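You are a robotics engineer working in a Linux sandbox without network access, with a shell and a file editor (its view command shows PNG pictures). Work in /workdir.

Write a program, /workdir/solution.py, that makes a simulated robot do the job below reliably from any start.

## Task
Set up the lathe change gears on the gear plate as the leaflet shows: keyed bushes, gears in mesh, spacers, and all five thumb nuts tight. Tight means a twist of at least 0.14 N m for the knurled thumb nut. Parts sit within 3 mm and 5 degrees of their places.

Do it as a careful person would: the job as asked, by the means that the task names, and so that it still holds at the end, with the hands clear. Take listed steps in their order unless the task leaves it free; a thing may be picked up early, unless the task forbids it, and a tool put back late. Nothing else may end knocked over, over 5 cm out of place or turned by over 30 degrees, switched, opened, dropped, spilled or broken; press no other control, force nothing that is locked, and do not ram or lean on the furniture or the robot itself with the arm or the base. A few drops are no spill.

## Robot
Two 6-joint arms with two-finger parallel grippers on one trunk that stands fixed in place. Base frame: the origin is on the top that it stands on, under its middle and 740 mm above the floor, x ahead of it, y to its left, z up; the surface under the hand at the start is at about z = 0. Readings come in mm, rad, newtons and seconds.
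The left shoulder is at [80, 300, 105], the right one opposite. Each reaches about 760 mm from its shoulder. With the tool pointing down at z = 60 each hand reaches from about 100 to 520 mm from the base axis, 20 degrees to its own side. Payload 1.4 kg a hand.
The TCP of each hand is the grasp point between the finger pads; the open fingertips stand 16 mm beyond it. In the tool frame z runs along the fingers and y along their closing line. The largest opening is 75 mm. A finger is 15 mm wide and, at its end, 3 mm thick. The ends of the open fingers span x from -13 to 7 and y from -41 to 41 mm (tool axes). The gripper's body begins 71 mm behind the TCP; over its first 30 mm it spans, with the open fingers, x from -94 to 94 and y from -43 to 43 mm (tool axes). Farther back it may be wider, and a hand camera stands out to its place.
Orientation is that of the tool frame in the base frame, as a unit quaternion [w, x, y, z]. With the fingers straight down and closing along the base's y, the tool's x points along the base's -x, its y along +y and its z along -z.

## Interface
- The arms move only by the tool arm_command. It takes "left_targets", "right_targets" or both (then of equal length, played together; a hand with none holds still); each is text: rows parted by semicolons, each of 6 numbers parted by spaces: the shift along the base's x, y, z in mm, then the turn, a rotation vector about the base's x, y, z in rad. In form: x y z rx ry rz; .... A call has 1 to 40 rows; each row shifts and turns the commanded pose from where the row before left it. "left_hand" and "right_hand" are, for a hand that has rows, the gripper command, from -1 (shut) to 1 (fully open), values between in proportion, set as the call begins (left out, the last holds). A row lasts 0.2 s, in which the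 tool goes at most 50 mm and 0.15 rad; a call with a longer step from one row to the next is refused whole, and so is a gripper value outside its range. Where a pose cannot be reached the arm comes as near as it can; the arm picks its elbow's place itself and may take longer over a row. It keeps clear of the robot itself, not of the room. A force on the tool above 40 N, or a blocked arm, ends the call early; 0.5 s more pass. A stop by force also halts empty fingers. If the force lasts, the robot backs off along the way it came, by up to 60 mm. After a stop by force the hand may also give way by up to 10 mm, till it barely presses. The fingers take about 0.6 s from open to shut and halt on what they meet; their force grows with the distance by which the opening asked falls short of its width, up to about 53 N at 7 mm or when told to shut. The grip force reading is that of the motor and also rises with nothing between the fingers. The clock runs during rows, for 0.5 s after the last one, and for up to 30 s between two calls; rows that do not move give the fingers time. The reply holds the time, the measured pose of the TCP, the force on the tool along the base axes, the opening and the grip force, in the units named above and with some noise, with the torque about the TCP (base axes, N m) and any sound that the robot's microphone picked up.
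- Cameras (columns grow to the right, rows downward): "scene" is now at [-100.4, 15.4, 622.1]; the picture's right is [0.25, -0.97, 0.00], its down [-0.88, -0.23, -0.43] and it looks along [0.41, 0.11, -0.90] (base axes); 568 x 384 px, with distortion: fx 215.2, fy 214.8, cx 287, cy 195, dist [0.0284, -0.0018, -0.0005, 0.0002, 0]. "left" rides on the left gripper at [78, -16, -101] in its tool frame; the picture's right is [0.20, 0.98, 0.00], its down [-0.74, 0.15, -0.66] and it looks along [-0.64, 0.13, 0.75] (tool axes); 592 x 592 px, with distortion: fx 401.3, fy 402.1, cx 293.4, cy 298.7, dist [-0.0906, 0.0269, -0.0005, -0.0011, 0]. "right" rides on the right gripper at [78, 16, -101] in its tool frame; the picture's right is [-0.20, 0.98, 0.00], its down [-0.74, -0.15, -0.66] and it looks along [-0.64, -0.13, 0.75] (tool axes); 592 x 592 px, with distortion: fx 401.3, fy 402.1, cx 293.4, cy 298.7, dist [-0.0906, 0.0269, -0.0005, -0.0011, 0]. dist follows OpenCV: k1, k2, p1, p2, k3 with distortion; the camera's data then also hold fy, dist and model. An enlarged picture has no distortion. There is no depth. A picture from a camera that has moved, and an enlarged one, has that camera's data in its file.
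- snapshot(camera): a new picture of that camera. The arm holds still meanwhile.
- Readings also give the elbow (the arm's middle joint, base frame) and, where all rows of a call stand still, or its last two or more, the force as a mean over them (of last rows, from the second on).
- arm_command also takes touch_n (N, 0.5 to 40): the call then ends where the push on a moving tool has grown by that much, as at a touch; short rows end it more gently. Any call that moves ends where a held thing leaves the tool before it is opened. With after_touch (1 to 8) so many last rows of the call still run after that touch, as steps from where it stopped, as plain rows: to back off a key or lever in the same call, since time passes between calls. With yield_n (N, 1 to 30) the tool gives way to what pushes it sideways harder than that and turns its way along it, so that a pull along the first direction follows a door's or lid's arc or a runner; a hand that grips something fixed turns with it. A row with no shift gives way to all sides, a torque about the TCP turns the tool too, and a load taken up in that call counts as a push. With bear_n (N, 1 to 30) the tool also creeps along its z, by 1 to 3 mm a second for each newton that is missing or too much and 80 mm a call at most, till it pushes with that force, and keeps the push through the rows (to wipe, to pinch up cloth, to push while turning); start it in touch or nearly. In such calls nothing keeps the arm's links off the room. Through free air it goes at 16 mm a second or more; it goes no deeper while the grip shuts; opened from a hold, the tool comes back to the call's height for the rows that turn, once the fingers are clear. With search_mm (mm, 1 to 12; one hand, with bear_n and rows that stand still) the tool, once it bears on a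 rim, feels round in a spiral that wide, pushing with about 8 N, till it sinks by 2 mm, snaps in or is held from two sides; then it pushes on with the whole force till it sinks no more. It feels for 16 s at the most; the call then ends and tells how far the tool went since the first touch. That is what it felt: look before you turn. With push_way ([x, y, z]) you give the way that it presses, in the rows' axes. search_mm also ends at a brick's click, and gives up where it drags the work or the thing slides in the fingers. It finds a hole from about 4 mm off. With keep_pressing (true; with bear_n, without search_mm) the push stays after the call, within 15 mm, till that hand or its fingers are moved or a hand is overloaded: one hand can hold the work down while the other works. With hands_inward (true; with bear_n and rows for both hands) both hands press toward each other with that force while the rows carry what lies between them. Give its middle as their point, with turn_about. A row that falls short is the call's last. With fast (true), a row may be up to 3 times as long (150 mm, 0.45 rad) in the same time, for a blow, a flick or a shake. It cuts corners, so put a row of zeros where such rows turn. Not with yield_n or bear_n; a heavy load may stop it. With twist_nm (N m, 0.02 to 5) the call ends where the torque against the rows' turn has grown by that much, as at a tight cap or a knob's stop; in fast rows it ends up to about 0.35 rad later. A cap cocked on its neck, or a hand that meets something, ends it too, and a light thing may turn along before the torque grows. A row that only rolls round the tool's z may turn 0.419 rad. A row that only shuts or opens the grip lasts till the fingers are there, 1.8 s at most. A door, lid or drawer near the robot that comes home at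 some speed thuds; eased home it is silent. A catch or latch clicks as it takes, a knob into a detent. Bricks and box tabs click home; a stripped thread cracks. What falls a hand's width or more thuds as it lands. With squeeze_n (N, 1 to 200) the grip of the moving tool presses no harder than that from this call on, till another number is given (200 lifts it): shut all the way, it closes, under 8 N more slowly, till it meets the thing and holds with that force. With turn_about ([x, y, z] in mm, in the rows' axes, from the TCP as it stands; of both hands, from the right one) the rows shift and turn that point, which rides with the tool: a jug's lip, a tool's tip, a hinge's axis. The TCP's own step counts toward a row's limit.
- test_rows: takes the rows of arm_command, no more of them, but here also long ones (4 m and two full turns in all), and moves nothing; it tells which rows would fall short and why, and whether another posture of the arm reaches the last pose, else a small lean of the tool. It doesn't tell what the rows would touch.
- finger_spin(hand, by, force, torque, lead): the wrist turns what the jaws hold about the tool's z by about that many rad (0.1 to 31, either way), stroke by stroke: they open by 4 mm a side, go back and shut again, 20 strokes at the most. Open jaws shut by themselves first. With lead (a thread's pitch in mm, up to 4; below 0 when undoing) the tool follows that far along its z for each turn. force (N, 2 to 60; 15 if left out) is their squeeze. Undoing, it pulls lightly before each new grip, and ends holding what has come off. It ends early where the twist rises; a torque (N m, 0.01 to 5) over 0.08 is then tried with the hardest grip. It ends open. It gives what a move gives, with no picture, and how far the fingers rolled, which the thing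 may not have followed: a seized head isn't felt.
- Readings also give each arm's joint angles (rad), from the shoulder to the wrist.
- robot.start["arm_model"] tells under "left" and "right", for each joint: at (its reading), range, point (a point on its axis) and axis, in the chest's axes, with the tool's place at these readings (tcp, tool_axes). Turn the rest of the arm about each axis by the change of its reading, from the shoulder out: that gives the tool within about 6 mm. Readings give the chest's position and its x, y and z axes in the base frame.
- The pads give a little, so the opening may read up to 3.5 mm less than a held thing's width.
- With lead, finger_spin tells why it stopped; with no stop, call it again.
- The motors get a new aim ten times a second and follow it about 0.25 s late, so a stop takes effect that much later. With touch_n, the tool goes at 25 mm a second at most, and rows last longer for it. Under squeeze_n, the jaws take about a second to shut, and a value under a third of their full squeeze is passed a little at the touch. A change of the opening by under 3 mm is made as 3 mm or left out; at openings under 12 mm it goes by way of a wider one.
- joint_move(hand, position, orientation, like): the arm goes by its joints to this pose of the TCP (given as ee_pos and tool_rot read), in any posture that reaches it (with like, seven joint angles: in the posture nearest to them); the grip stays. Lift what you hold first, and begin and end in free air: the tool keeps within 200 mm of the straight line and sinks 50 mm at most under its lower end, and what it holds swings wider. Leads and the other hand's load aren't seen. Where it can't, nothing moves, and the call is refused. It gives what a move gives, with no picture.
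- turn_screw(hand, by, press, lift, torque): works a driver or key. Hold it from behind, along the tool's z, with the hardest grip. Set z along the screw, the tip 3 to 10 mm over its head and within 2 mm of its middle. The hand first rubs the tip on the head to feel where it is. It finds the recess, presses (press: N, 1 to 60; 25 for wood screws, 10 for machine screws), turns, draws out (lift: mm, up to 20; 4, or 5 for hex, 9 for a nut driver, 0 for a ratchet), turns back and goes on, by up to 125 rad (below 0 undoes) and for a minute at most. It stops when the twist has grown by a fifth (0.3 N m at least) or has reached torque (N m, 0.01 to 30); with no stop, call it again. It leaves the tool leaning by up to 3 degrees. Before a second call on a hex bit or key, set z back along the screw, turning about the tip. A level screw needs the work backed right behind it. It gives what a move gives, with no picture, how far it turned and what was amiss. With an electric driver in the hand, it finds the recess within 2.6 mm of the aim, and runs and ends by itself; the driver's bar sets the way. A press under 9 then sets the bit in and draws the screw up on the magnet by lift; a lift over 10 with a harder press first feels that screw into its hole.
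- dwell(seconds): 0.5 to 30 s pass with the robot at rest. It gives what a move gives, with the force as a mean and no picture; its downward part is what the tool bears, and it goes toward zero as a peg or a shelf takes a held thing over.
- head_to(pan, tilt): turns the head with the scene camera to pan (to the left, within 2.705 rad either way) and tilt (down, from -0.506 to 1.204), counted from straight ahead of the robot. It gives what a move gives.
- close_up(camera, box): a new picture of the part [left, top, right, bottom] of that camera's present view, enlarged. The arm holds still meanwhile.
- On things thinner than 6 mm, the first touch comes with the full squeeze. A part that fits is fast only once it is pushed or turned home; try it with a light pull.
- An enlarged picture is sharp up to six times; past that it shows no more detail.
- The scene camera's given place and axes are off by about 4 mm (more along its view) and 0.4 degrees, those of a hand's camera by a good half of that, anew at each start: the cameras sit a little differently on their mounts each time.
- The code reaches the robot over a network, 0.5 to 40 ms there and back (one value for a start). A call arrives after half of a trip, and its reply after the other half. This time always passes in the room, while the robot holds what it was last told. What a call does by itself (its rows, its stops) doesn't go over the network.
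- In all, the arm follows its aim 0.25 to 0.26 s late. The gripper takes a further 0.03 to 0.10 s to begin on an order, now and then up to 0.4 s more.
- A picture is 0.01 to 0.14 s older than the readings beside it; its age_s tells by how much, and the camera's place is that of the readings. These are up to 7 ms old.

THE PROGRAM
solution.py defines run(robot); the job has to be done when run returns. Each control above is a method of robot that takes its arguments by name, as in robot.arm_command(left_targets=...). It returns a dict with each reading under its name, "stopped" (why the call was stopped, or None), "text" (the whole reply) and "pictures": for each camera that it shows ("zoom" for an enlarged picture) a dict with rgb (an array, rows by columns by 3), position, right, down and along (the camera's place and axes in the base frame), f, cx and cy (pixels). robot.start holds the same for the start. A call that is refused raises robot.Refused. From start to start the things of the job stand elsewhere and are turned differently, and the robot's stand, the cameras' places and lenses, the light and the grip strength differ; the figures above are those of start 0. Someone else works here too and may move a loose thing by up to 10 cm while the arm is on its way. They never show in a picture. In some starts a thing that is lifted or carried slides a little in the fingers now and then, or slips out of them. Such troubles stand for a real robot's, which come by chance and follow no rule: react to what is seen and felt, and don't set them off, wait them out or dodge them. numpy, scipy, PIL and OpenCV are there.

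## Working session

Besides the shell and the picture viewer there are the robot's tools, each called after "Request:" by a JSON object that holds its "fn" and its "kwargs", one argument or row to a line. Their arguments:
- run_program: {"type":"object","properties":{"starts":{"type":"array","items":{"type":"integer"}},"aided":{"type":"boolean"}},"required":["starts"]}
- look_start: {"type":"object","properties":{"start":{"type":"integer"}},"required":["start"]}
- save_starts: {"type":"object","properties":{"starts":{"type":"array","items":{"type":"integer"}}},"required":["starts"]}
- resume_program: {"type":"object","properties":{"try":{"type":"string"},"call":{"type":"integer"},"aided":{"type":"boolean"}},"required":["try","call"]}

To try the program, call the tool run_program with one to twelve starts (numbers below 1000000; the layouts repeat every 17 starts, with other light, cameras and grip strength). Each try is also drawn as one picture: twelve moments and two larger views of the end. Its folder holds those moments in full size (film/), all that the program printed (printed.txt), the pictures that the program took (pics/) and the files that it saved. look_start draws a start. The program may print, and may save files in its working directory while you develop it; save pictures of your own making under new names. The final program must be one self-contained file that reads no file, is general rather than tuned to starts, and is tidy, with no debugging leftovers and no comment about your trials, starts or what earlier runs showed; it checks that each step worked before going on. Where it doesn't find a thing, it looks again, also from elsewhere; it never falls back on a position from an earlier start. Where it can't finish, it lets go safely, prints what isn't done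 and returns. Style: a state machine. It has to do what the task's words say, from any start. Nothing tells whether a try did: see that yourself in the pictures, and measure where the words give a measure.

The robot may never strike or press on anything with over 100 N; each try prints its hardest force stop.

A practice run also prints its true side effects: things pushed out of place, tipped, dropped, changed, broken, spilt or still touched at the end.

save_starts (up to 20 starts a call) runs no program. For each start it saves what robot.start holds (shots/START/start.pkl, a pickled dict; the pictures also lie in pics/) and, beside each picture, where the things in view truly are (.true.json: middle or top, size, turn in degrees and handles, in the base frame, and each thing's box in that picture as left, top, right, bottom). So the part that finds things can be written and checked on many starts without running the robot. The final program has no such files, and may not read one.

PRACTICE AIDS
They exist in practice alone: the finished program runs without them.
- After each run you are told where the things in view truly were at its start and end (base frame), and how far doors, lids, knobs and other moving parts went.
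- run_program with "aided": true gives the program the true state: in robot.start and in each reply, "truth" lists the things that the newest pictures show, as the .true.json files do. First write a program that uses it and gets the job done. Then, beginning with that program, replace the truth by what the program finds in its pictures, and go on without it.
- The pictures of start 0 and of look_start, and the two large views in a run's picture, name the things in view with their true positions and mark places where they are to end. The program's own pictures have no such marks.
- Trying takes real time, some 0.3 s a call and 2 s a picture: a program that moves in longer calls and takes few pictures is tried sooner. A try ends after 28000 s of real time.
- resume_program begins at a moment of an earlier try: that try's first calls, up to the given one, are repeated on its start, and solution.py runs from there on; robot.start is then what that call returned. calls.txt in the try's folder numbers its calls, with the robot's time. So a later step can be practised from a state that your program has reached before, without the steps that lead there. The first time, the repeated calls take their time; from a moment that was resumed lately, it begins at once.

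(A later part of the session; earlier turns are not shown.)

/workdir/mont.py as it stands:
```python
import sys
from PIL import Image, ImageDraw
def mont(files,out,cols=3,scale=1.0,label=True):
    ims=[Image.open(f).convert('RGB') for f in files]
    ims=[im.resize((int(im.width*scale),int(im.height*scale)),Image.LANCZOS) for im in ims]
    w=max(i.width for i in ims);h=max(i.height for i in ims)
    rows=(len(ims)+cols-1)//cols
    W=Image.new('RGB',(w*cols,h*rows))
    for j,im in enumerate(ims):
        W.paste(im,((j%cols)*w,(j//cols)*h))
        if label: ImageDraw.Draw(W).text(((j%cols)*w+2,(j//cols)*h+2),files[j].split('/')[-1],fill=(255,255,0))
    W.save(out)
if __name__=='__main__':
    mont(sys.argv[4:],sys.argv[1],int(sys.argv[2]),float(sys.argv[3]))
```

Request:
{"fn": "run_program", "kwargs": {
  "starts": [346,180,348,354,85,86,87,92,94,97],
  "aided": true
}}

```text
start 346: the program ran to its end; ended at 3214 s after 1736 calls; force stops 0; side effects: none; picture: runs/033_start346/film.png
truly, at the start (base frame, mm): keyed bush middle [402.0, 70.0, 14.0], turned 141.0 degrees; gear spacer middle [394.0, -200.0, 6.0], turned 138.0 degrees; keyed bush middle [460.0, 70.0, 14.0], turned 111.0 degrees; change gear middle [151.0, 526.0, 6.0], turned 177.0 degrees; gear spacer middle [258.0, -87.0, 6.0], turned -75.0 degrees; keyed bush middle [326.0, -291.0, 14.0], turned 49.0 degrees; change gear middle [94.0, 430.0, 6.0], turned 11.0 degrees; change gear middle [381.0, 404.0, 6.0], turned -18.0 degrees; keyed bush middle [75.0, 74.0, 14.0], turned 113.0 degrees; change gear middle [455.0, 491.0, 6.0], turned 34.0 degrees; change gear middle [520.0, 395.0, 6.0], turned -73.0 degrees; keyed bush middle [93.0, -132.0, 14.0], turned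 12.0 degrees; change gear middle [436.0, 170.0, 6.0], turned -166.0 degrees; gear spacer middle [384.0, -26.0, 6.0], turned 16.0 degrees; knurled thumb nut middle [324.0, -164.0, 8.0], turned -75.0 degrees; knurled thumb nut middle [241.0, -240.0, 8.0], turned -120.0 degrees
truly, at the end (base frame, mm): change gear middle [294.0, 251.0, 32.0], turned -134.0 degrees; gear spacer middle [292.0, 70.0, 43.0], turned -54.0 degrees; change gear middle [314.0, 208.0, 32.0], turned 81.0 degrees; gear spacer middle [294.0, 250.0, 43.0], turned -136.0 degrees; change gear middle [293.0, 163.0, 32.0], turned -132.0 degrees; change gear middle [294.0, 164.0, 43.0], turned -132.0 degrees; change gear middle [312.0, 113.0, 43.0], turned -122.0 degrees; change gear middle [292.0, 70.0, 32.0], turned -55.0 degrees; gear spacer middle [314.0, 208.0, 43.0], turned 81.0 degrees; knurled thumb nut middle [314.0, 208.0, 57.0], turned -7.0 degrees; knurled thumb nut middle [294.0, 250.0, 57.0], turned 140.0 degrees; knurled thumb nut middle [292.0, 70.0, 57.0], turned -144.0 degrees; knurled thumb nut middle [293.0, 163.0, 57.0], turned -130.0 degrees; knurled thumb nut middle [312.0, 113.0, 57.0], turned 78.0 degrees
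Setback: the left arm did not get through: stopped in row 16 (left hand): the held thing left the tool; the commanded pose is now the measured one
Setback: injected drop
Setback: injected drop
Setback: injected drop
The gear train is set up.

start 180: the program ran to its end; ended at 3402 s after 2106 calls; force stops 0; side effects: cg gear20 on the floor; picture: runs/033_start180/film.png
truly, at the start (base frame, mm): keyed bush middle [467.0, -317.0, 14.0], turned -150.0 degrees; change gear middle [102.0, 164.0, 6.0], turned 145.0 degrees; gear spacer middle [415.0, -337.0, 6.0], turned 142.0 degrees; keyed bush middle [505.0, -541.0, 14.0], turned -138.0 degrees; change gear middle [165.0, 230.0, 6.0], turned 7.0 degrees; gear spacer middle [542.0, -277.0, 6.0], turned 35.0 degrees; keyed bush middle [307.0, -303.0, 14.0], turned -20.0 degrees; change gear middle [104.0, -43.0, 6.0], turned -165.0 degrees; change gear middle [55.0, 90.0, 6.0], turned -90.0 degrees; keyed bush middle [611.0, -426.0, 14.0], turned 44.0 degrees; change gear middle [233.0, 100.0, 6.0], turned -107.0 degrees; change gear middle [361.0, -43.0, 6.0], turned 128.0 degrees; keyed bush middle [648.0, -490.0, 14.0], turned 163.0 degrees; change gear middle [407.0, -144.0, 6.0], turned -121.0 degrees; gear spacer middle [587.0, -599.0, 6.0], turned 154.0 degrees; knurled thumb nut middle [632.0, -225.0, 8.0], turned -48.0 degrees
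truly, at the end (base frame, mm): keyed bush middle [243.0, -110.0, 36.0], turned -71.0 degrees; change gear middle [243.0, -110.0, 32.0], turned -69.0 degrees; gear spacer middle [415.0, -337.0, 6.0], turned 142.0 degrees; keyed bush middle [304.0, -172.0, 36.0], turned -68.0 degrees; change gear middle [287.0, -126.0, 32.0], turned -64.0 degrees; gear spacer middle [542.0, -277.0, 6.0], turned 35.0 degrees; keyed bush middle [287.0, -126.0, 36.0], turned -60.0 degrees; change gear middle [304.0, -172.0, 32.0], turned -69.0 degrees; change gear middle [55.0, 90.0, 6.0], turned -90.0 degrees; keyed bush middle [369.0, -239.0, 36.0], turned -72.0 degrees; change gear middle [361.0, -43.0, 6.0], turned 128.0 degrees; keyed bush middle [353.0, -195.0, 36.0], turned 98.0 degrees; change gear middle [369.0, -239.0, 32.0], turned -73.0 degrees; gear spacer middle [587.0, -599.0, 6.0], turned 154.0 degrees; knurled thumb nut middle [632.0, -225.0, 8.0], turned -48.0 degrees; knurled thumb nut middle [239.0, -283.0, 8.0], turned 40.0 degrees
Setback: injected drop
Setback: no gear 20 is to be seen
Setback: no gear 20 is to be seen
Setback: no gear 20 is to be seen
Setback: no gear 20 is to be seen
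halted at recover gear 20 on stud 4

start 348: the program ran to its end; ended at 4159 s after 2445 calls; force stops 0; side effects: none; picture: runs/033_start348/film.png
truly, at the start (base frame, mm): keyed bush middle [398.0, -231.0, 14.0], turned -74.0 degrees; gear spacer middle [254.0, -332.0, 6.0], turned -65.0 degrees; keyed bush middle [397.0, 9.0, 14.0], turned 54.0 degrees; change gear middle [468.0, 342.0, 6.0], turned -166.0 degrees; gear spacer middle [443.0, 107.0, 6.0], turned -32.0 degrees; keyed bush middle [375.0, -308.0, 14.0], turned -50.0 degrees; change gear middle [312.0, 543.0, 6.0], turned 121.0 degrees; change gear middle [145.0, 556.0, 6.0], turned 113.0 degrees; keyed bush middle [131.0, -183.0, 14.0], turned 175.0 degrees; change gear middle [425.0, 250.0, 6.0], turned -175.0 degrees; change gear middle [430.0, 542.0, 6.0], turned -7.0 degrees; keyed bush middle [157.0, -50.0, 14.0], turned 34.0 degrees; change gear middle [309.0, 384.0, 6.0], turned 41.0 degrees; gear spacer middle [263.0, -269.0, 6.0], turned -177.0 degrees; knurled thumb nut middle [188.0, 253.0, 8.0], turned -149.0 degrees; knurled thumb nut middle [179.0, 89.0, 8.0], turned -46.0 degrees
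truly, at the end (base frame, mm): change gear middle [294.0, 250.0, 32.0], turned -108.0 degrees; gear spacer middle [314.0, 208.0, 43.0], turned 61.0 degrees; change gear middle [314.0, 208.0, 32.0], turned 59.0 degrees; gear spacer middle [295.0, 250.0, 43.0], turned -106.0 degrees; change gear middle [294.0, 163.0, 32.0], turned -123.0 degrees; change gear middle [293.0, 163.0, 43.0], turned -123.0 degrees; change gear middle [312.0, 113.0, 43.0], turned -130.0 degrees; change gear middle [292.0, 70.0, 32.0], turned 0.0 degrees; gear spacer middle [292.0, 70.0, 43.0], turned 0.0 degrees; knurled thumb nut middle [314.0, 208.0, 57.0], turned -117.0 degrees; knurled thumb nut middle [294.0, 250.0, 57.0], turned -157.0 degrees; knurled thumb nut middle [293.0, 163.0, 57.0], turned -136.0 degrees; knurled thumb nut middle [312.0, 113.0, 57.0], turned -136.0 degrees; knurled thumb nut middle [292.0, 70.0, 57.0], turned 44.0 degrees
Setback: injected drop
Setback: injected drop
Setback: the keyed bush is not where it was
Setback: injected drop
Setback: injected drop
Setback: injected drop
Setback: the keyed bush is not where it was
Setback: the keyed bush is not where it was
Setback: injected drop
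Setback: injected drop
Setback: injected drop
The gear train is set up.

start 354: the program ran to its end; ended at 3543 s after 1949 calls; force stops 0; side effects: none; picture: runs/033_start354/film.png
truly, at the start (base frame, mm): keyed bush middle [181.0, 84.0, 14.0], turned -169.0 degrees; gear spacer middle [259.0, -305.0, 6.0], turned 136.0 degrees; keyed bush middle [417.0, 48.0, 14.0], turned -116.0 degrees; change gear middle [235.0, 661.0, 6.0], turned -142.0 degrees; gear spacer middle [368.0, -168.0, 6.0], turned 71.0 degrees; keyed bush middle [132.0, -55.0, 14.0], turned -56.0 degrees; change gear middle [398.0, 310.0, 6.0], turned 101.0 degrees; change gear middle [163.0, 546.0, 6.0], turned -87.0 degrees; keyed bush middle [369.0, -290.0, 14.0], turned 74.0 degrees; change gear middle [532.0, 455.0, 6.0], turned 58.0 degrees; change gear middle [424.0, 429.0, 6.0], turned 26.0 degrees; keyed bush middle [209.0, -133.0, 14.0], turned -168.0 degrees; gear spacer middle [136.0, 141.0, 6.0], turned 6.0 degrees; knurled thumb nut middle [192.0, 167.0, 8.0], turned -131.0 degrees; knurled thumb nut middle [374.0, -343.0, 8.0], turned -154.0 degrees; knurled thumb nut middle [445.0, -112.0, 8.0], turned -57.0 degrees
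truly, at the end (base frame, mm): change gear middle [294.0, 250.0, 32.0], turned -117.0 degrees; gear spacer middle [313.0, 208.0, 43.0], turned 40.0 degrees; change gear middle [314.0, 208.0, 32.0], turned 39.0 degrees; gear spacer middle [292.0, 70.0, 43.0], turned -74.0 degrees; change gear middle [293.0, 163.0, 32.0], turned 108.0 degrees; change gear middle [293.0, 163.0, 43.0], turned 106.0 degrees; change gear middle [312.0, 113.0, 43.0], turned -109.0 degrees; change gear middle [292.0, 70.0, 32.0], turned -74.0 degrees; gear spacer middle [294.0, 251.0, 43.0], turned -115.0 degrees; knurled thumb nut middle [294.0, 250.0, 57.0], turned -81.0 degrees; knurled thumb nut middle [293.0, 163.0, 57.0], turned 97.0 degrees; knurled thumb nut middle [292.0, 70.0, 57.0], turned 144.0 degrees; knurled thumb nut middle [312.0, 113.0, 57.0], turned -49.0 degrees; knurled thumb nut middle [314.0, 208.0, 57.0], turned -98.0 degrees
Setback: injected drop
Setback: injected drop
Setback: injected drop
Setback: injected drop
Setback: injected drop
Setback: injected drop
Setback: injected drop
The gear train is set up.

start 85: the program ran to its end; ended at 3662 s after 2174 calls; force stops 0; side effects: none; picture: runs/033_start85/film.png
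truly, at the start (base frame, mm): keyed bush middle [294.0, -270.0, 14.0], turned -38.0 degrees; change gear middle [128.0, 513.0, 6.0], turned 17.0 degrees; gear spacer middle [378.0, -91.0, 6.0], turned 87.0 degrees; keyed bush middle [387.0, -207.0, 14.0], turned -148.0 degrees; change gear middle [441.0, 376.0, 6.0], turned 164.0 degrees; gear spacer middle [294.0, -90.0, 6.0], turned -117.0 degrees; keyed bush middle [444.0, 37.0, 14.0], turned -105.0 degrees; change gear middle [439.0, 157.0, 6.0], turned -119.0 degrees; change gear middle [256.0, 390.0, 6.0], turned -91.0 degrees; keyed bush middle [347.0, -283.0, 14.0], turned 150.0 degrees; change gear middle [321.0, 595.0, 6.0], turned -90.0 degrees; change gear middle [543.0, 391.0, 6.0], turned 28.0 degrees; keyed bush middle [460.0, -267.0, 14.0], turned 157.0 degrees; change gear middle [443.0, 542.0, 6.0], turned -8.0 degrees; gear spacer middle [412.0, -157.0, 6.0], turned 19.0 degrees; knurled thumb nut middle [139.0, -70.0, 8.0], turned -176.0 degrees
truly, at the end (base frame, mm): change gear middle [294.0, 250.0, 32.0], turned -135.0 degrees; gear spacer middle [314.0, 208.0, 43.0], turned 56.0 degrees; change gear middle [314.0, 208.0, 32.0], turned 54.0 degrees; gear spacer middle [294.0, 250.0, 43.0], turned -133.0 degrees; change gear middle [293.0, 164.0, 32.0], turned -104.0 degrees; change gear middle [293.0, 163.0, 43.0], turned -103.0 degrees; change gear middle [312.0, 112.0, 43.0], turned -46.0 degrees; keyed bush middle [292.0, 70.0, 36.0], turned 72.0 degrees; change gear middle [292.0, 70.0, 32.0], turned 74.0 degrees; gear spacer middle [292.0, 70.0, 43.0], turned 74.0 degrees; knurled thumb nut middle [293.0, 163.0, 57.0], turned -130.0 degrees; knurled thumb nut middle [292.0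, 70.0, 57.0], turned 136.0 degrees; knurled thumb nut middle [314.0, 208.0, 57.0], turned -85.0 degrees; knurled thumb nut middle [312.0, 113.0, 57.0], turned 148.0 degrees; knurled thumb nut middle [294.0, 250.0, 57.0], turned -77.0 degrees
Setback: injected drop
Setback: injected drop
Setback: injected drop
Setback: injected drop
Setback: the left arm did not get through: stopped in row 6 (left hand): the held thing left the tool; the commanded pose is now the measured one
Setback: the left arm did not get through: stopped in row 7 (left hand): the held thing left the tool; the commanded pose is now the measured one
Setback: the thumb nut is not where it was
Setback: injected drop
The gear train is set up.

start 86: the program ran to its end; ended at 27 s after 15 calls; force stops 0; side effects: none; picture: runs/033_start86/film.png
truly, at the start (base frame, mm): keyed bush middle [460.0, -230.0, 14.0], turned 71.0 degrees; gear spacer middle [177.0, -182.0, 6.0], turned -1.0 degrees; keyed bush middle [219.0, -288.0, 14.0], turned 123.0 degrees; change gear middle [106.0, 546.0, 6.0], turned -138.0 degrees; gear spacer middle [455.0, 156.0, 6.0], turned 166.0 degrees; keyed bush middle [312.0, -231.0, 14.0], turned -49.0 degrees; change gear middle [162.0, 233.0, 6.0], turned -99.0 degrees; keyed bush middle [388.0, 13.0, 14.0], turned -176.0 degrees; change gear middle [489.0, 504.0, 6.0], turned -80.0 degrees; change gear middle [479.0, 377.0, 6.0], turned 51.0 degrees; keyed bush middle [288.0, -356.0, 14.0], turned 111.0 degrees; change gear middle [225.0, 673.0, 6.0], turned -116.0 degrees; gear spacer middle [406.0, -366.0, 6.0], turned 107.0 degrees; knurled thumb nut middle [146.0, 88.0, 8.0], turned -167.0 degrees; knurled thumb nut middle [268.0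, -85.0, 8.0], turned 69.0 degrees; knurled thumb nut middle [175.0, -68.0, 8.0], turned -17.0 degrees
truly, at the end (base frame, mm): keyed bush middle [460.0, -230.0, 14.0], turned 71.0 degrees; gear spacer middle [177.0, -182.0, 6.0], turned -1.0 degrees; keyed bush middle [219.0, -288.0, 14.0], turned 123.0 degrees; gear spacer middle [455.0, 156.0, 6.0], turned 166.0 degrees; keyed bush middle [312.0, -231.0, 14.0], turned -49.0 degrees; change gear middle [162.0, 233.0, 6.0], turned -99.0 degrees; keyed bush middle [388.0, 13.0, 14.0], turned -176.0 degrees; change gear middle [489.0, 504.0, 6.0], turned -80.0 degrees; change gear middle [479.0, 377.0, 6.0], turned 51.0 degrees; keyed bush middle [288.0, -356.0, 14.0], turned 111.0 degrees; gear spacer middle [406.0, -366.0, 6.0], turned 107.0 degrees; knurled thumb nut middle [146.0, 88.0, 8.0], turned -167.0 degrees; knurled thumb nut middle [268.0, -85.0, 8.0], turned 69.0 degrees; knurled thumb nut middle [175.0, -68.0, 8.0], turned -17.0 degrees; knurled thumb nut middle [386.0, -173.0, 8.0], turned 7.0 degrees; knurled thumb nut middle [340.0, -62.0, 8.0], turned 1.0 degrees
The gear plate or the leaflet is not to be seen.
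Not done: keyed bush on stud 1, keyed bush on stud 2, keyed bush on stud 3, keyed bush on stud 4, keyed bush on stud 5, gear 24 on stud 3, gear 25 on stud 2, gear 22 on stud 1, gear 27 on stud 5, gear 20 on stud 4, gear 28 on stud 4, gear 26 on stud 3, spacer on stud 1, spacer on stud 2, spacer on stud 5, thumb nut on stud 1, thumb nut on stud 2, thumb nut on stud 3, thumb nut on stud 4, thumb nut on stud 5

start 87: the program ran to its end; ended at 3751 s after 2278 calls; force stops 0; side effects: cg gear22 on the floor; picture: runs/033_start87/film.png
truly, at the start (base frame, mm): keyed bush middle [490.0, -434.0, 14.0], turned -59.0 degrees; change gear middle [140.0, 168.0, 6.0], turned -45.0 degrees; gear spacer middle [809.0, -327.0, 6.0], turned -53.0 degrees; keyed bush middle [521.0, -241.0, 14.0], turned -98.0 degrees; change gear middle [104.0, -27.0, 6.0], turned -13.0 degrees; gear spacer middle [723.0, -389.0, 6.0], turned -175.0 degrees; change gear middle [205.0, -208.0, 6.0], turned 7.0 degrees; change gear middle [146.0, -123.0, 6.0], turned -47.0 degrees; keyed bush middle [295.0, -248.0, 14.0], turned 142.0 degrees; change gear middle [10.0, 158.0, 6.0], turned 131.0 degrees; change gear middle [224.0, 45.0, 6.0], turned 40.0 degrees; keyed bush middle [649.0, -516.0, 14.0], turned 67.0 degrees; change gear middle [308.0, 198.0, 6.0], turned -141.0 degrees; gear spacer middle [634.0, -231.0, 6.0], turned 110.0 degrees; knurled thumb nut middle [383.0, -16.0, 8.0], turned -165.0 degrees; knurled thumb nut middle [622.0, -376.0, 8.0], turned 17.0 degrees
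truly, at the end (base frame, mm): keyed bush middle [388.0, -159.0, 36.0], turned 134.0 degrees; gear spacer middle [809.0, -327.0, 6.0], turned -53.0 degrees; keyed bush middle [339.0, -136.0, 36.0], turned 104.0 degrees; change gear middle [322.0, -90.0, 32.0], turned -159.0 degrees; gear spacer middle [723.0, -389.0, 6.0], turned -175.0 degrees; keyed bush middle [322.0, -90.0, 36.0], turned -160.0 degrees; change gear middle [339.0, -137.0, 32.0], turned 105.0 degrees; change gear middle [146.0, -123.0, 6.0], turned -47.0 degrees; keyed bush middle [278.0, -75.0, 36.0], turned -37.0 degrees; change gear middle [10.0, 158.0, 6.0], turned 131.0 degrees; change gear middle [224.0, 45.0, 6.0], turned 40.0 degrees; keyed bush middle [404.0, -204.0, 36.0], turned -60.0 degrees; change gear middle [308.0, 198.0, 6.0], turned -141.0 degrees; gear spacer middle [634.0, -231.0, 6.0], turned 110.0 degrees; knurled thumb nut middle [383.0, -16.0, 8.0], turned -165.0 degrees; knurled thumb nut middle [622.0, -376.0, 8.0], turned 17.0 degrees
Setback: injected drop
Setback: injected drop
Setback: injected drop
Setback: injected drop
Setback: the gear 24 is not where it was
Setback: injected drop
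Setback: no gear 22 is to be seen
Setback: no gear 22 is to be seen
Setback: the right arm did not get through: out of reach
Setback: no gear 22 is to be seen
halted at recover gear 22 on stud 1

start 92: the program ran to its end; ended at 3799 s after 2217 calls; force stops 0; side effects: none; picture: runs/033_start92/film.png
truly, at the start (base frame, mm): keyed bush middle [607.0, -427.0, 14.0], turned 177.0 degrees; change gear middle [-26.0, 358.0, 6.0], turned -97.0 degrees; gear spacer middle [265.0, -253.0, 6.0], turned -98.0 degrees; change gear middle [131.0, 116.0, 6.0], turned 37.0 degrees; gear spacer middle [700.0, -244.0, 6.0], turned -69.0 degrees; keyed bush middle [361.0, -59.0, 14.0], turned -126.0 degrees; change gear middle [201.0, 319.0, 6.0], turned 117.0 degrees; change gear middle [109.0, -151.0, 6.0], turned 98.0 degrees; change gear middle [-114.0, 186.0, 6.0], turned 165.0 degrees; change gear middle [212.0, 60.0, 6.0], turned -175.0 degrees; keyed bush middle [307.0, -303.0, 14.0], turned 76.0 degrees; change gear middle [331.0, 207.0, 6.0], turned -124.0 degrees; gear spacer middle [491.0, -476.0, 6.0], turned -48.0 degrees; knurled thumb nut middle [342.0, -338.0, 8.0], turned 33.0 degrees; knurled thumb nut middle [199.0, -239.0, 8.0], turned -100.0 degrees; knurled thumb nut middle [493.0, -283.0, 8.0], turned 36.0 degrees
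truly, at the end (base frame, mm): keyed bush middle [298.0, -168.0, 36.0], turned 113.0 degrees; change gear middle [172.0, -39.0, 32.0], turned 143.0 degrees; gear spacer middle [172.0, -39.0, 43.0], turned 146.0 degrees; keyed bush middle [282.0, -124.0, 36.0], turned 90.0 degrees; change gear middle [217.0, -55.0, 32.0], turned -63.0 degrees; gear spacer middle [298.0, -168.0, 43.0], turned 115.0 degrees; keyed bush middle [233.0, -101.0, 36.0], turned 141.0 degrees; change gear middle [233.0, -101.0, 32.0], turned 139.0 degrees; change gear middle [233.0, -102.0, 43.0], turned 140.0 degrees; change gear middle [282.0, -124.0, 32.0], turned 93.0 degrees; change gear middle [282.0, -124.0, 43.0], turned 86.0 degrees; keyed bush middle [217.0, -55.0, 36.0], turned -60.0 degrees; change gear middle [298.0, -168.0, 32.0], turned 115.0 degrees; gear spacer middle [217.0, -55.0, 43.0], turned -61.0 degrees; knurled thumb nut middle [216.0, -55.0, 57.0], turned -52.0 degrees; knurled thumb nut middle [172.0, -39.0, 57.0], turned -84.0 degrees
Setback: injected drop
Setback: injected drop
Setback: injected drop
Setback: injected drop
Setback: injected drop
Setback: injected drop
Setback: injected drop
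Setback: the right arm did not get through: stopped in row 7 (right hand): the held thing left the tool; the commanded pose is now the measured one
The gear train is set up.

start 94: the program ran to its end; ended at 5280 s after 3352 calls; force stops 0; side effects: none; picture: runs/033_start94/film.png
truly, at the start (base frame, mm): keyed bush middle [187.0, -43.0, 14.0], turned -92.0 degrees; change gear middle [357.0, 468.0, 6.0], turned -109.0 degrees; gear spacer middle [373.0, 72.0, 6.0], turned 146.0 degrees; keyed bush middle [-105.0, 31.0, 14.0], turned -66.0 degrees; change gear middle [634.0, 200.0, 6.0], turned -172.0 degrees; gear spacer middle [307.0, 318.0, 6.0], turned 128.0 degrees; keyed bush middle [152.0, 4.0, 14.0], turned -57.0 degrees; change gear middle [466.0, 126.0, 6.0], turned 43.0 degrees; change gear middle [509.0, 254.0, 6.0], turned 146.0 degrees; keyed bush middle [267.0, -137.0, 14.0], turned -173.0 degrees; change gear middle [614.0, 608.0, 6.0], turned -53.0 degrees; change gear middle [702.0, 384.0, 6.0], turned -29.0 degrees; keyed bush middle [56.0, -161.0, 14.0], turned 43.0 degrees; change gear middle [393.0, 385.0, 6.0], turned 156.0 degrees; gear spacer middle [69.0, 125.0, 6.0], turned 113.0 degrees; knurled thumb nut middle [436.0, 64.0, 8.0], turned 171.0 degrees
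truly, at the end (base frame, mm): keyed bush middle [369.0, 208.0, 36.0], turned -137.0 degrees; change gear middle [386.0, 252.0, 32.0], turned 82.0 degrees; gear spacer middle [369.0, 208.0, 43.0], turned -137.0 degrees; keyed bush middle [256.0, 126.0, 36.0], turned 63.0 degrees; change gear middle [369.0, 208.0, 32.0], turned -135.0 degrees; gear spacer middle [256.0, 127.0, 43.0], turned 63.0 degrees; change gear middle [323.0, 191.0, 32.0], turned 31.0 degrees; change gear middle [323.0, 191.0, 43.0], turned 31.0 degrees; change gear middle [300.0, 143.0, 43.0], turned -102.0 degrees; change gear middle [256.0, 127.0, 32.0], turned 63.0 degrees; gear spacer middle [386.0, 252.0, 43.0], turned 85.0 degrees; knurled thumb nut middle [256.0, 126.0, 57.0], turned 114.0 degrees; knurled thumb nut middle [385.0, 252.0, 57.0], turned -40.0 degrees; knurled thumb nut middle [300.0, 142.0, 57.0], turned 111.0 degrees; knurled thumb nut middle [323.0, 191.0, 57.0], turned 150.0 degrees; knurled thumb nut middle [369.0, 208.0, 57.0], turned 30.0 degrees
Setback: injected drop
Setback: the keyed bush is not where it was
Setback: the keyed bush is not where it was
Setback: injected drop
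Setback: injected drop
Setback: injected drop
Setback: injected drop
Setback: injected drop
Setback: injected drop
Setback: injected drop
Setback: the right arm did not get through: stopped in row 5 (right hand): the held thing left the tool; the commanded pose is now the measured one
Setback: no thumb nut is to be seen
Setback: the left arm did not get through: stopped in row 6 (left hand): the held thing left the tool; the commanded pose is now the measured one
The gear train is set up.

start 97: the program ran to its end; ended at 4008 s after 2155 calls; force stops 0; side effects: none; picture: runs/033_start97/film.png
truly, at the start (base frame, mm): keyed bush middle [165.0, 142.0, 14.0], turned 73.0 degrees; change gear middle [226.0, 350.0, 6.0], turned -122.0 degrees; gear spacer middle [81.0, -175.0, 6.0], turned -13.0 degrees; keyed bush middle [196.0, 69.0, 14.0], turned 122.0 degrees; change gear middle [330.0, 619.0, 6.0], turned -54.0 degrees; gear spacer middle [261.0, -207.0, 6.0], turned 121.0 degrees; keyed bush middle [218.0, -378.0, 14.0], turned -114.0 degrees; change gear middle [416.0, 304.0, 6.0], turned -179.0 degrees; change gear middle [393.0, 120.0, 6.0], turned -58.0 degrees; keyed bush middle [161.0, -79.0, 14.0], turned -91.0 degrees; change gear middle [166.0, 523.0, 6.0], turned 57.0 degrees; change gear middle [396.0, 415.0, 6.0], turned -138.0 degrees; keyed bush middle [487.0, -177.0, 14.0], turned 75.0 degrees; change gear middle [551.0, 434.0, 6.0], turned -3.0 degrees; gear spacer middle [460.0, -259.0, 6.0], turned -175.0 degrees; knurled thumb nut middle [328.0, -105.0, 8.0], turned 174.0 degrees
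truly, at the end (base frame, mm): change gear middle [294.0, 250.0, 32.0], turned -154.0 degrees; gear spacer middle [292.0, 70.0, 43.0], turned -79.0 degrees; change gear middle [314.0, 208.0, 32.0], turned -101.0 degrees; gear spacer middle [294.0, 250.0, 43.0], turned -150.0 degrees; change gear middle [293.0, 163.0, 32.0], turned 89.0 degrees; change gear middle [294.0, 163.0, 43.0], turned 89.0 degrees; change gear middle [312.0, 113.0, 43.0], turned -96.0 degrees; change gear middle [292.0, 70.0, 32.0], turned -79.0 degrees; gear spacer middle [314.0, 208.0, 43.0], turned -104.0 degrees; knurled thumb nut middle [293.0, 163.0, 57.0], turned -85.0 degrees; knurled thumb nut middle [312.0, 113.0, 57.0], turned 148.0 degrees; knurled thumb nut middle [314.0, 208.0, 57.0], turned -7.0 degrees; knurled thumb nut middle [294.0, 250.0, 57.0], turned -126.0 degrees; knurled thumb nut middle [292.0, 70.0, 57.0], turned 169.0 degrees
Setback: injected drop
Setback: the right arm did not get through: out of reach
Setback: injected drop
Setback: injected drop
Setback: injected drop
Setback: there is no good way to take the thumb nut
Setback: injected drop
The gear train is set up.
```

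```bash
cd /workdir; ls; ls runs | tail -20; cat runs/033_start86/printed.txt | head -30; grep -i fixtures runs/033_start86/log.txt | head; ls runs/033_start86 runs/033_start86/pics
```

```text
dev
lf
lg
lq
lw
mont.py
pics
runs
shots
solution.py
src
start0
tmp
032_start342
032_start343
032_start344
032_start345
032_start346
032_start348
032_start351
032_start354
032_start355
032_start356
033_start180
033_start346
033_start348
033_start354
033_start85
033_start86
033_start87
033_start92
033_start94
033_start97
The gear plate or the leaflet is not to be seen.
Not done: keyed bush on stud 1, keyed bush on stud 2, keyed bush on stud 3, keyed bush on stud 4, keyed bush on stud 5, gear 24 on stud 3, gear 25 on stud 2, gear 22 on stud 1, gear 27 on stud 5, gear 20 on stud 4, gear 28 on stud 4, gear 26 on stud 3, spacer on stud 1, spacer on stud 2, spacer on stud 5, thumb nut on stud 1, thumb nut on stud 2, thumb nut on stud 3, thumb nut on stud 4, thumb nut on stud 5
[0 0s] == find_fixtures keyed bush on stud 1 t0 c1 m144
[1 0s] fixtures 0.5 0.8333333333333334
[4 5s] fixtures 0.5119236883942766 0.8245614035087719
[7 10s] fixtures 0.492776886035313 0.7807017543859649
[10 15s] fixtures 0.4960127591706539 0.8102409638554217
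[13 21s] fixtures 0.45264847512038525 0.7664233576642335
runs/033_start86:
calls.txt
film
film.png
log.txt
pics
printed.txt
replies.txt
solution.py
src
st

runs/033_start86/pics:
000_left.json
000_left.png
000_right.json
000_right.png
000_scene.json
000_scene.png
001_zoom.json
001_zoom.png
003_scene.json
003_scene.png
004_zoom.json
004_zoom.png
007_scene.json
007_scene.png
008_zoom.json
008_zoom.png
011_scene.json
011_scene.png
012_zoom.json
012_zoom.png
015_scene.json
015_scene.png
016_zoom.json
016_zoom.png
019_scene.json
019_scene.png
```

```bash
cd /workdir; cat src/e_find.py; cat src/h_head.py
```

```text
from d_parts import *
# ---------------------------------------------------------------- finding things

ON_TABLE = [20, 20, 0.1, 1e-4, 1e-4, 0.2]


def straddles(outline, spacing, width):
    """Pairs of points just inside and just outside an outline."""
    pairs = []
    for start, end in zip(outline, np.roll(outline, -1, 0)):
        out = width * unit((end - start)[::-1] * (1, -1))
        points = np.linspace(start, end, int(3.5 + norm(end - start) / spacing))[1:-1]
        pairs += [(point - out, point + out) for point in points]
    return np.array(pairs)


def likely_places(view, pairs, places, yaws, count=4):
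    """The poses on the table at which the first point of each pair is darker than the second."""
    grey, back = view.tone.mean(-1), inverse(view.pose)
    centres = apply(back, at_height(places, 0)).astype(np.float32)[:, None, None]
    scores = np.zeros((len(yaws), len(places)))
    for row, yaw in zip(scores, yaws):
        tones = view.sample(view.project(centres + pairs @ (back[:3, :3] @ turn_z(yaw)).T), grey)
        row[:] = np.clip((tones[..., 1, 0] - tones[..., 0, 0]) / 25, -1, 1).mean(1)
    found = []
    for _ in range(count):
        yaw, place = np.unravel_index(scores.argmax(), scores.shape)
        found.append(upright(*places[place], 0, yaws[yaw]))
        scores[:, norm(places - places[place], axis=1) < 40] = -1
    return found


def fit_on_table(view, shape, guesses):
    fits = [fit_pose([view], [(shape, np.eye(4))], inverse(view.pose) @ guess, ON_TABLE, [12, 9, 7, 5, 3, 2, 1.5])
            for guess in guesses]
    return max(fits, key=lambda fit: (fit.share - 0.3) * fit.count)


def find_plate(view):
    pairs = np.insert(straddles(SQUARE[:4] * PLATE_HALF, 40, 11), 2, 8, axis=2)
    places = grid(np.arange(-100, 700, 12), np.arange(-700, 700, 12))
    guesses = likely_places(view, pairs, places[norm(places, axis=1) < 700], np.arange(0, 180, 6) * DEG)
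    return fit_on_table(view, PLATE, [guess @ upright(0, 0, 0, yaw) for guess in guesses for yaw in (0, np.pi)])


def find_leaflet(view, plate):
    pairs = on_leaflet(np.vstack([straddles(outline, 60, 9) for outline in LEAFLET_PRINT]))
    places = apply(plate, grid(np.arange(-400, 400, 10), np.arange(60, 500, 10), [0]))[:, :2]
    yaws = yaw_of(plate) + np.arange(-45, 46, 5) * DEG
    return fit_on_table(view, LEAFLET, likely_places(view, pairs, places, yaws))


def refit_plate(views, guess, reach, blockers=()):
    """Fits the plate to within `reach` mm of its guessed pose (camera frame); the first view holds all of it."""
    group = [(PLATE, np.eye(4))]
    sight = unit(guess[:3, 3])
    twists = np.arange(-(reach // 10), reach // 10 + 1) * 1.5 * DEG
    _, frame = max((seek(views[0], group, pose(turn(sight * twist)) @ guess, reach, 1.5, blockers)
                    for twist in twists), key=lambda found: found[0])
    return fit_pose(views, group, frame, [reach] * 3 + [reach / 300] * 3,
                    [6, 4] * (reach > 10) + [3, 2, 1.5, 1, 0.7, 0.5], blockers)


def round_things(view, camera, low, high):
    """Where an enlarged picture shows rings as the parts have them, within a rectangle of the table.

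    Each row holds a score and the point where the line of sight meets the height of a gear's face.
    """
    rays = at_height(((SQUARE[:4] + 1) / 2 * view.size - view.centre) / view.focal, 1) @ camera[:3, :3].T
    corners = camera[:2, 3] + rays[:, :2] * (camera[2, 3] - GEAR_HEIGHT) / np.maximum(-rays[:, 2:], 0.01)
    low, high = np.maximum(low, corners.min(0)), np.minimum(high, corners.max(0))
    if (high - low).min() < 20:
        return np.zeros((0, 4))
    lens = np.array([[view.focal[0], 0, view.centre[0]], [0, view.focal[1], view.centre[1]], [0, 0, 1]])
    warp = lens @ (inverse(camera) @ upright(*low, GEAR_HEIGHT))[:3, [0, 1, 3]]
    size, flags = tuple(int(value) for value in high - low), cv2.WARP_INVERSE_MAP | cv2.INTER_LINEAR
    tone = cv2.warpPerspective(view.tone, warp, size, flags=flags, borderMode=cv2.BORDER_REPLICATE)
    doubled = ((cv2.Sobel(tone, -1, 1, 0) + 1j * cv2.Sobel(tone, -1, 0, 1)) ** 2).sum(-1)
    doubled *= cv2.warpPerspective(view.clear, warp, size, flags=flags) / (abs(doubled) + 24.0 ** 2)

    def circle(radius):
        half = int(radius + 2)
        y, x = np.mgrid[-half:half + 1, -half:half + 1]
        kernel = np.maximum(1 - abs(np.hypot(x, y) - radius), 0) * np.exp(2j * np.arctan2(y, x))
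        return sum(cv2.filter2D(np.float32(piece(doubled)), -1, piece(kernel) / abs(kernel).sum())
                   for piece in (np.real, np.imag))

    others = np.max([circle(5.4), circle(13.9)] + [0.25 - circle(teeth) for teeth in (20, 22, 24.5, 27.5)], 0)
    scores = np.maximum(circle(8.05) + others, circle(11.8) + circle(4.4)) / 2
    rows, columns = np.nonzero((scores == ndimage.maximum_filter(scores, 21)) & (scores > 0.47))
    return np.c_[scores[rows, columns], at_height(low + np.c_[columns, rows], GEAR_HEIGHT)]


def locate(view, kind, guess, reach, lean=0.02, blockers=(), trust=0.0, rise=9.0):
    """Fits a part near its guessed pose (camera frame); the blockers' poses are counted from that one.

    `reach`, `rise` and `lean` say how far off the guess may be, `trust` how sure that of its key is.
    """
    group = [(kind.shape, np.eye(4))]
    reaches = np.array([0.7, 0.5, 0.3]) * max(1.0, 2.5 * guess[2, 3] / view.focal[0])

    def blocking(frame):
        return [(shape, pose(turn_z(-yaw_of(inverse(guess) @ frame))) @ place) for shape, place in blockers]

    def steps(limit, spacing):
        return spacing * np.arange(-round(limit / spacing), round(limit / spacing) + 1)

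    def best_starts(phases, pitches):
        found = []
        for phase, pitch, farther in grid(phases, pitches, steps(min(reach, rise), 0.025 * guess[2, 3])):
            start = shifted(guess @ pose(turn_z(phase)), np.r_[farther * unit(guess[:3, 3]), pitch, 0, 0])
            found.append((*seek(view, group, start, reach, 0.3, blocking(start)), phase))
        return sorted(found, key=lambda entry: -entry[0])[:4]

    def refined(start, spin):
        fit = fit_pose([view], group, start, [9, 9, rise, lean, lean, spin], reaches, blocking(start),
                       prior=pose(guess @ pose(turn_z(yaw_of(inverse(guess) @ start))), start[:3, 3]))
        fit.likeness = seek(view, group, fit.pose, 0.1, 0.3, blocking(start))[0]
        return fit

    phase = best_starts(np.arange(-3, 3) * np.pi / 3 / kind.teeth, [0])[0][2] if kind.teeth else 0
    starts = best_starts([phase], steps(1.5 * lean, 0.04))
    fit = max((refined(start, 0.1 if kind.teeth else 1e-4) for _, start, _ in starts), key=lambda fit: fit.merit)
    if kind.keyed:
        yaws = wrap(np.linspace(0, 2 * np.pi, kind.teeth or 120, endpoint=False))
        scores = mark_scores(view, kind.shape, fit.pose, yaws, blocking(fit.pose))
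        best = np.argmax(np.maximum(scores, 0.3) - trust * np.minimum(abs(yaws) / 0.25, 1))
        fit = refined(fit.pose @ pose(turn_z(yaws[best])), 0.1 if kind.teeth or scores[best] > 0.3 else 1e-4)
        fit.key = scores[best]
    return fit


def attitudes(kind):
    """The ways in which a fallen part may lie."""
    leans = [(0, 1), (0.2, 6), (0.4, 12), (0.65, 18), (1.0, 24), (kind.side_lean - 0.02, 36)]
    if not kind.reversible:
        leans += [(1.35, 24) if kind is BUSH else (2.1, 20), (2.75, 8), (np.pi, 1)]
    phases = np.arange(3) * 2 * np.pi / 3 / kind.teeth if kind in GEARS.values() else [0]
    return [turn(lean * np.r_[way, 0]) @ turn_z(phase)
            for lean, count in leans for way in ring(1, count) for phase in phases]


def locate_fallen(view, camera, kind, point, reach):
    """Fits a part that lies in any way, with its middle within `reach` of the line of sight through a point."""
    group, back = [(kind.shape, np.eye(4))], inverse(camera)
    starts = sorted((seek(view, group, back @ pose(rotation, point - rotation @ kind.middle), reach, evenly=True)
                     for rotation in attitudes(kind)), key=lambda found: -found[0])
    fits = [fit_pose([view], group, start, [20] * 3 + [0.15, 0.15, 0.1 if kind.teeth else 1e-4], [1.4, 1, 0.6, 0.4])
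            for _, start in starts[:30]]
    for fit in fits:
        fit.likeness = seek(view, group, fit.pose, 0.1, 0.3, evenly=True)[0]
    fits = [locate(view, kind, fit.pose, 1.5, 0.05) for fit in sorted(fits, key=lambda fit: -fit.merit)[:3]]
    for fit in fits:
        fit.likeness = seek(view, group, fit.pose, 0.1, 0.3, evenly=True)[0]
    return max(fits, key=lambda fit: fit.merit)


def onto_height(camera, point, z):
    """Where the line of sight through a point meets a height."""
    eye = camera[:3, 3]
    return eye + (point - eye) * (z - eye[2]) / (point[2] - eye[2])


def identify(view, camera, point):
    """The kind of part that best suits the line of sight through a point near the table, and its fit."""
    rough = []
    for kind in KINDS:
        guess = inverse(camera) @ upright(*onto_height(camera, point, kind.height)[:2])
        phases = np.arange(4) * np.pi / 2 / kind.teeth if kind in GEARS.values() else [0]
        group = [(FROM_AFAR[kind].shape, np.eye(4))]
        tries = [seek(view, group, guess @ pose(turn_z(phase)), 5) for phase in phases]
        rough.append((*max(tries, key=lambda found: found[0]), kind))
    rough.sort(key=lambda found: -found[0])
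    likely = rough[:1] + [found for found in rough[1:5] if found[0] > 0.22]
    return max(((kind, locate(view, FROM_AFAR[kind], frame, 1.5, 0.01, rise=1.5)) for _, frame, kind in likely),
               key=lambda found: found[1].merit)
from g_arm import *
# ---------------------------------------------------------------- the head

FAR_MERIT, DOUBTFUL_MERIT = 1.03, 0.75


class Head:
    """The scene camera. It learns how it really sits by looking at the plate from several sides."""

    def __init__(self, robot, bench):
        self.robot, self.bench = robot, bench
        self.wide = View(robot.start["pictures"]["scene"])
        self.seat = np.eye(4)

    @property
    def camera(self):
        return self.wide.pose @ self.seat

    def turn(self, pan, tilt=1.2):
        self.robot.head_to(pan=float(np.clip(wrap(pan), -2.7, 2.7)), tilt=tilt)
        self.wide = View(self.robot.snapshot(camera="scene")["pictures"]["scene"])

    def bearing(self, point):
        return heading_of(point[:2] - MAST[-1, :2])

    def sees(self, point):
        seen = apply(inverse(self.camera), point)
        return seen[2] > 0 and self.wide.shows(self.wide.project(seen), 35)

    def look(self, at, radius):
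        box = self.wide.box_round(apply(inverse(self.camera), at), radius)
        view = View(self.robot.close_up(camera="scene", box=box)["pictures"]["zoom"])
        view.pose = self.camera
        return view

    def find_fixtures(self):
        """Finds the plate and the leaflet in the present picture."""
        plate = find_plate(self.wide)
        place = self.camera @ plate.pose
        close = self.look(place[:3, 3], 175)
        plate = fit_on_table(close, PLATE, [place, place @ upright(0, 0, 0, np.pi)])
        leaflet = find_leaflet(self.wide, self.camera @ plate.pose)
        self.bench.plate, self.bench.leaflet = self.camera @ plate.pose, self.camera @ leaflet.pose
        note('fixtures', plate.share, leaflet.share)  #D
        return plate.share > 0.55 and leaflet.share > 0.45

    def calibrate(self):
        """Finds the camera's seat, and with it the exact places of the plate and the leaflet."""
        rough, leaflet = self.bench.plate, inverse(self.bench.plate) @ self.bench.leaflet
        values, doubt = np.zeros(10), np.diag(np.r_[3, 3, 5, [0.5 * DEG] * 3, 20, 20, 0.3, 0.05] ** 2)
        for aside, tilt in ((-1.0, 1.15), (0, 0.65), (1.0, 1.15), (0, 1.2)):
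            self.turn(self.bearing(rough[:3, 3]) + aside, tilt)
            fit = refit_plate([self.look(rough[:3, 3], 175)], inverse(self.camera) @ self.bench.plate, 25)

            def miss(trial):
                return step_of(inverse(rough @ upright(*trial[6:])) @ self.wide.pose @ nudge(trial[:6]) @ fit.pose)

            note('head', fit.share, deg(miss(values)))  #D
            if fit.share > 0.5:
                values, doubt = take_in(values, doubt, miss, fit)
                self.seat, self.bench.plate = nudge(values[:6]), rough @ upright(*values[6:])
        note('head seat', deg(values[:6]), values[6:])  #D
        self.bench.leaflet = self.bench.plate @ leaflet

    def search(self, wanted, near, aside=None):
        """Looks over the table, from a point outward, till the loose parts include the wanted kinds."""
        spots = at_height(grid(np.arange(-7, 8), np.arange(-7, 8)) @ [(200, 0), (100, 173)] + near[:2], 0)
        spots = spots[norm(spots - self.bench.plate[:3, 3], axis=1) < 640]
        spots = sorted(spots, key=lambda spot: norm(spot - near))
        if aside is not None:
            self.turn(aside)
            spots = [spot for spot in spots if self.sees(spot)]
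        while spots and wanted - Counter(part.kind for part in self.bench.loose):
            spot = spots.pop(next((k for k, spot in enumerate(spots[:8]) if self.sees(spot)), 0))
            if not self.sees(spot):
                self.turn(self.bearing(spot), min(np.arctan2(MAST[-1, 2], norm(spot[:2] - MAST[-1, :2])), 1.2))
            gather_parts(self.bench, self.look(spot, 145), self.camera, spot, wanted)


def gather_parts(bench, view, camera, spot, wanted):
    """Adds the wanted parts that an enlarged picture shows round a spot of the table to the loose ones."""
    view.cover(apply(inverse(camera) @ bench.leaflet, on_leaflet(LEAFLET_FACE)), 5)
    rings = round_things(view, camera, spot[:2] - 170, spot[:2] + 170)
    for point in rings[np.argsort(-rings[:, 0]), 1:][:20]:
        taken = any(norm(point[:2] - part.middle[:2]) < part.kind.radius + 11 for part in bench.loose)
        if taken or bench.from_plate(point) < 5:
            continue
        kind, fit = identify(view, camera, point)
        place = camera @ fit.pose
        part = Part(kind, upright(*place[:2, 3], 0, yaw_of(place)), fit.merit)
        whole = fit.count > 0.8 * len(visible_edges([(FROM_AFAR[kind].shape, np.eye(4))], fit.pose, room=1.0)[0])
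        if fit.merit > 0.8: note('  found', kind.name, '%.2f' % fit.merit, whole, place[:3, 3], round(yaw_of(place) / DEG))  #D
        if fit.merit < DOUBTFUL_MERIT or bench.from_plate(part.pose[:3, 3]) < 5:
            continue
        if fit.merit < FAR_MERIT or not whole:
            bench.doubtful.append(part)
        else:
            bench.loose.append(part)
            bench.table.append(place[:2, 3])
            alike = [other for other in bench.loose if other.kind is kind]
            if len(alike) > wanted[kind]:
                bench.loose.remove(min(alike, key=lambda other: other.merit))
```

```bash
cd /workdir; python mont.py tmp/m.png 2 1 runs/033_start86/pics/000_scene.png runs/033_start86/pics/001_zoom.png runs/033_start86/pics/003_scene.png runs/033_start86/pics/004_zoom.png; grep -h "fixtures [0-9]" runs/*/log.txt | awk '{printf "%.2f %.2f\n",$4,$5}' | sort -n | awk '{printf "%s/%s ",$1,$2}'; ls shots | tr '\n' ' '; cat dev/off.py
```

```text
0.45/0.77 0.49/0.78 0.50/0.81 0.50/0.83 0.51/0.82 0.58/0.68 0.59/0.75 0.61/0.67 0.61/0.67 0.67/0.67 0.68/0.81 0.68/0.84 0.69/0.61 0.70/0.81 0.70/0.81 0.70/0.81 0.70/0.81 0.72/0.66 0.73/0.67 0.73/0.82 0.73/0.87 0.75/0.74 0.75/0.78 0.75/0.87 0.76/0.79 0.76/0.79 0.76/0.80 0.76/0.85 0.77/0.69 0.77/0.69 0.77/0.69 0.77/0.69 0.77/0.86 0.78/0.70 0.78/0.85 0.79/0.81 0.81/0.81 0.81/0.81 0.82/0.77 0.83/0.67 0.83/0.76 0.83/0.78 0.83/0.82 0.83/0.82 0.83/0.82 0.83/0.82 0.83/0.87 0.84/0.77 0.84/0.78 0.84/0.85 0.84/0.85 0.84/0.85 0.84/0.85 0.84/0.85 0.84/0.85 0.85/0.71 0.85/0.73 0.86/0.72 0.86/0.74 0.86/0.74 0.86/0.84 0.87/0.82 0.88/0.70 0.88/0.70 0.88/0.70 0.88/0.70 0.91/0.70 0.91/0.70 0 1 10 11 12 13 14 15 16 2 3 4 5 6 7 8 9 from util import *
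os.chdir('/workdir')
import runner
from k_job import *
class S:
    def P(s,*a): print(*a)
runner.spy=S()
def ld(p,robot=None): return runner.load('/workdir/runs/'+p,robot)
import functools
@functools.cache
def picmap(run):
    calls=[int(l.split()[0]) for l in open(f'/workdir/runs/{run}/calls.txt') if 'snapshot' in l or 'close_up' in l]
    fs=sorted((f for f in glob.glob(f'/workdir/runs/{run}/pics/*.png') if not os.path.basename(f).startswith('000_')),key=lambda f:int(os.path.basename(f).split('_')[0]))
    return dict(zip(calls[::-1],fs[::-1]))
def drops():
    out=[]
    for s in (17,19,24,26):
        for e in pickle.load(open(f'/workdir/runs/026_start{s}/drops.pkl','rb')):
            t=[x for x in e['truth'] if e['mid'] is not None and (x['centre']==e['mid']).all()]
            e['tilt']=t[0]['tilt'] if t else None;e['s']=s;e['K']=next(k for k in KINDS if k.name==e['kind'])
            e['views']=[(picmap(f'026_start{s}')[n],w,c) for n,w,c in e['views']];out.append(e)
    return out
```

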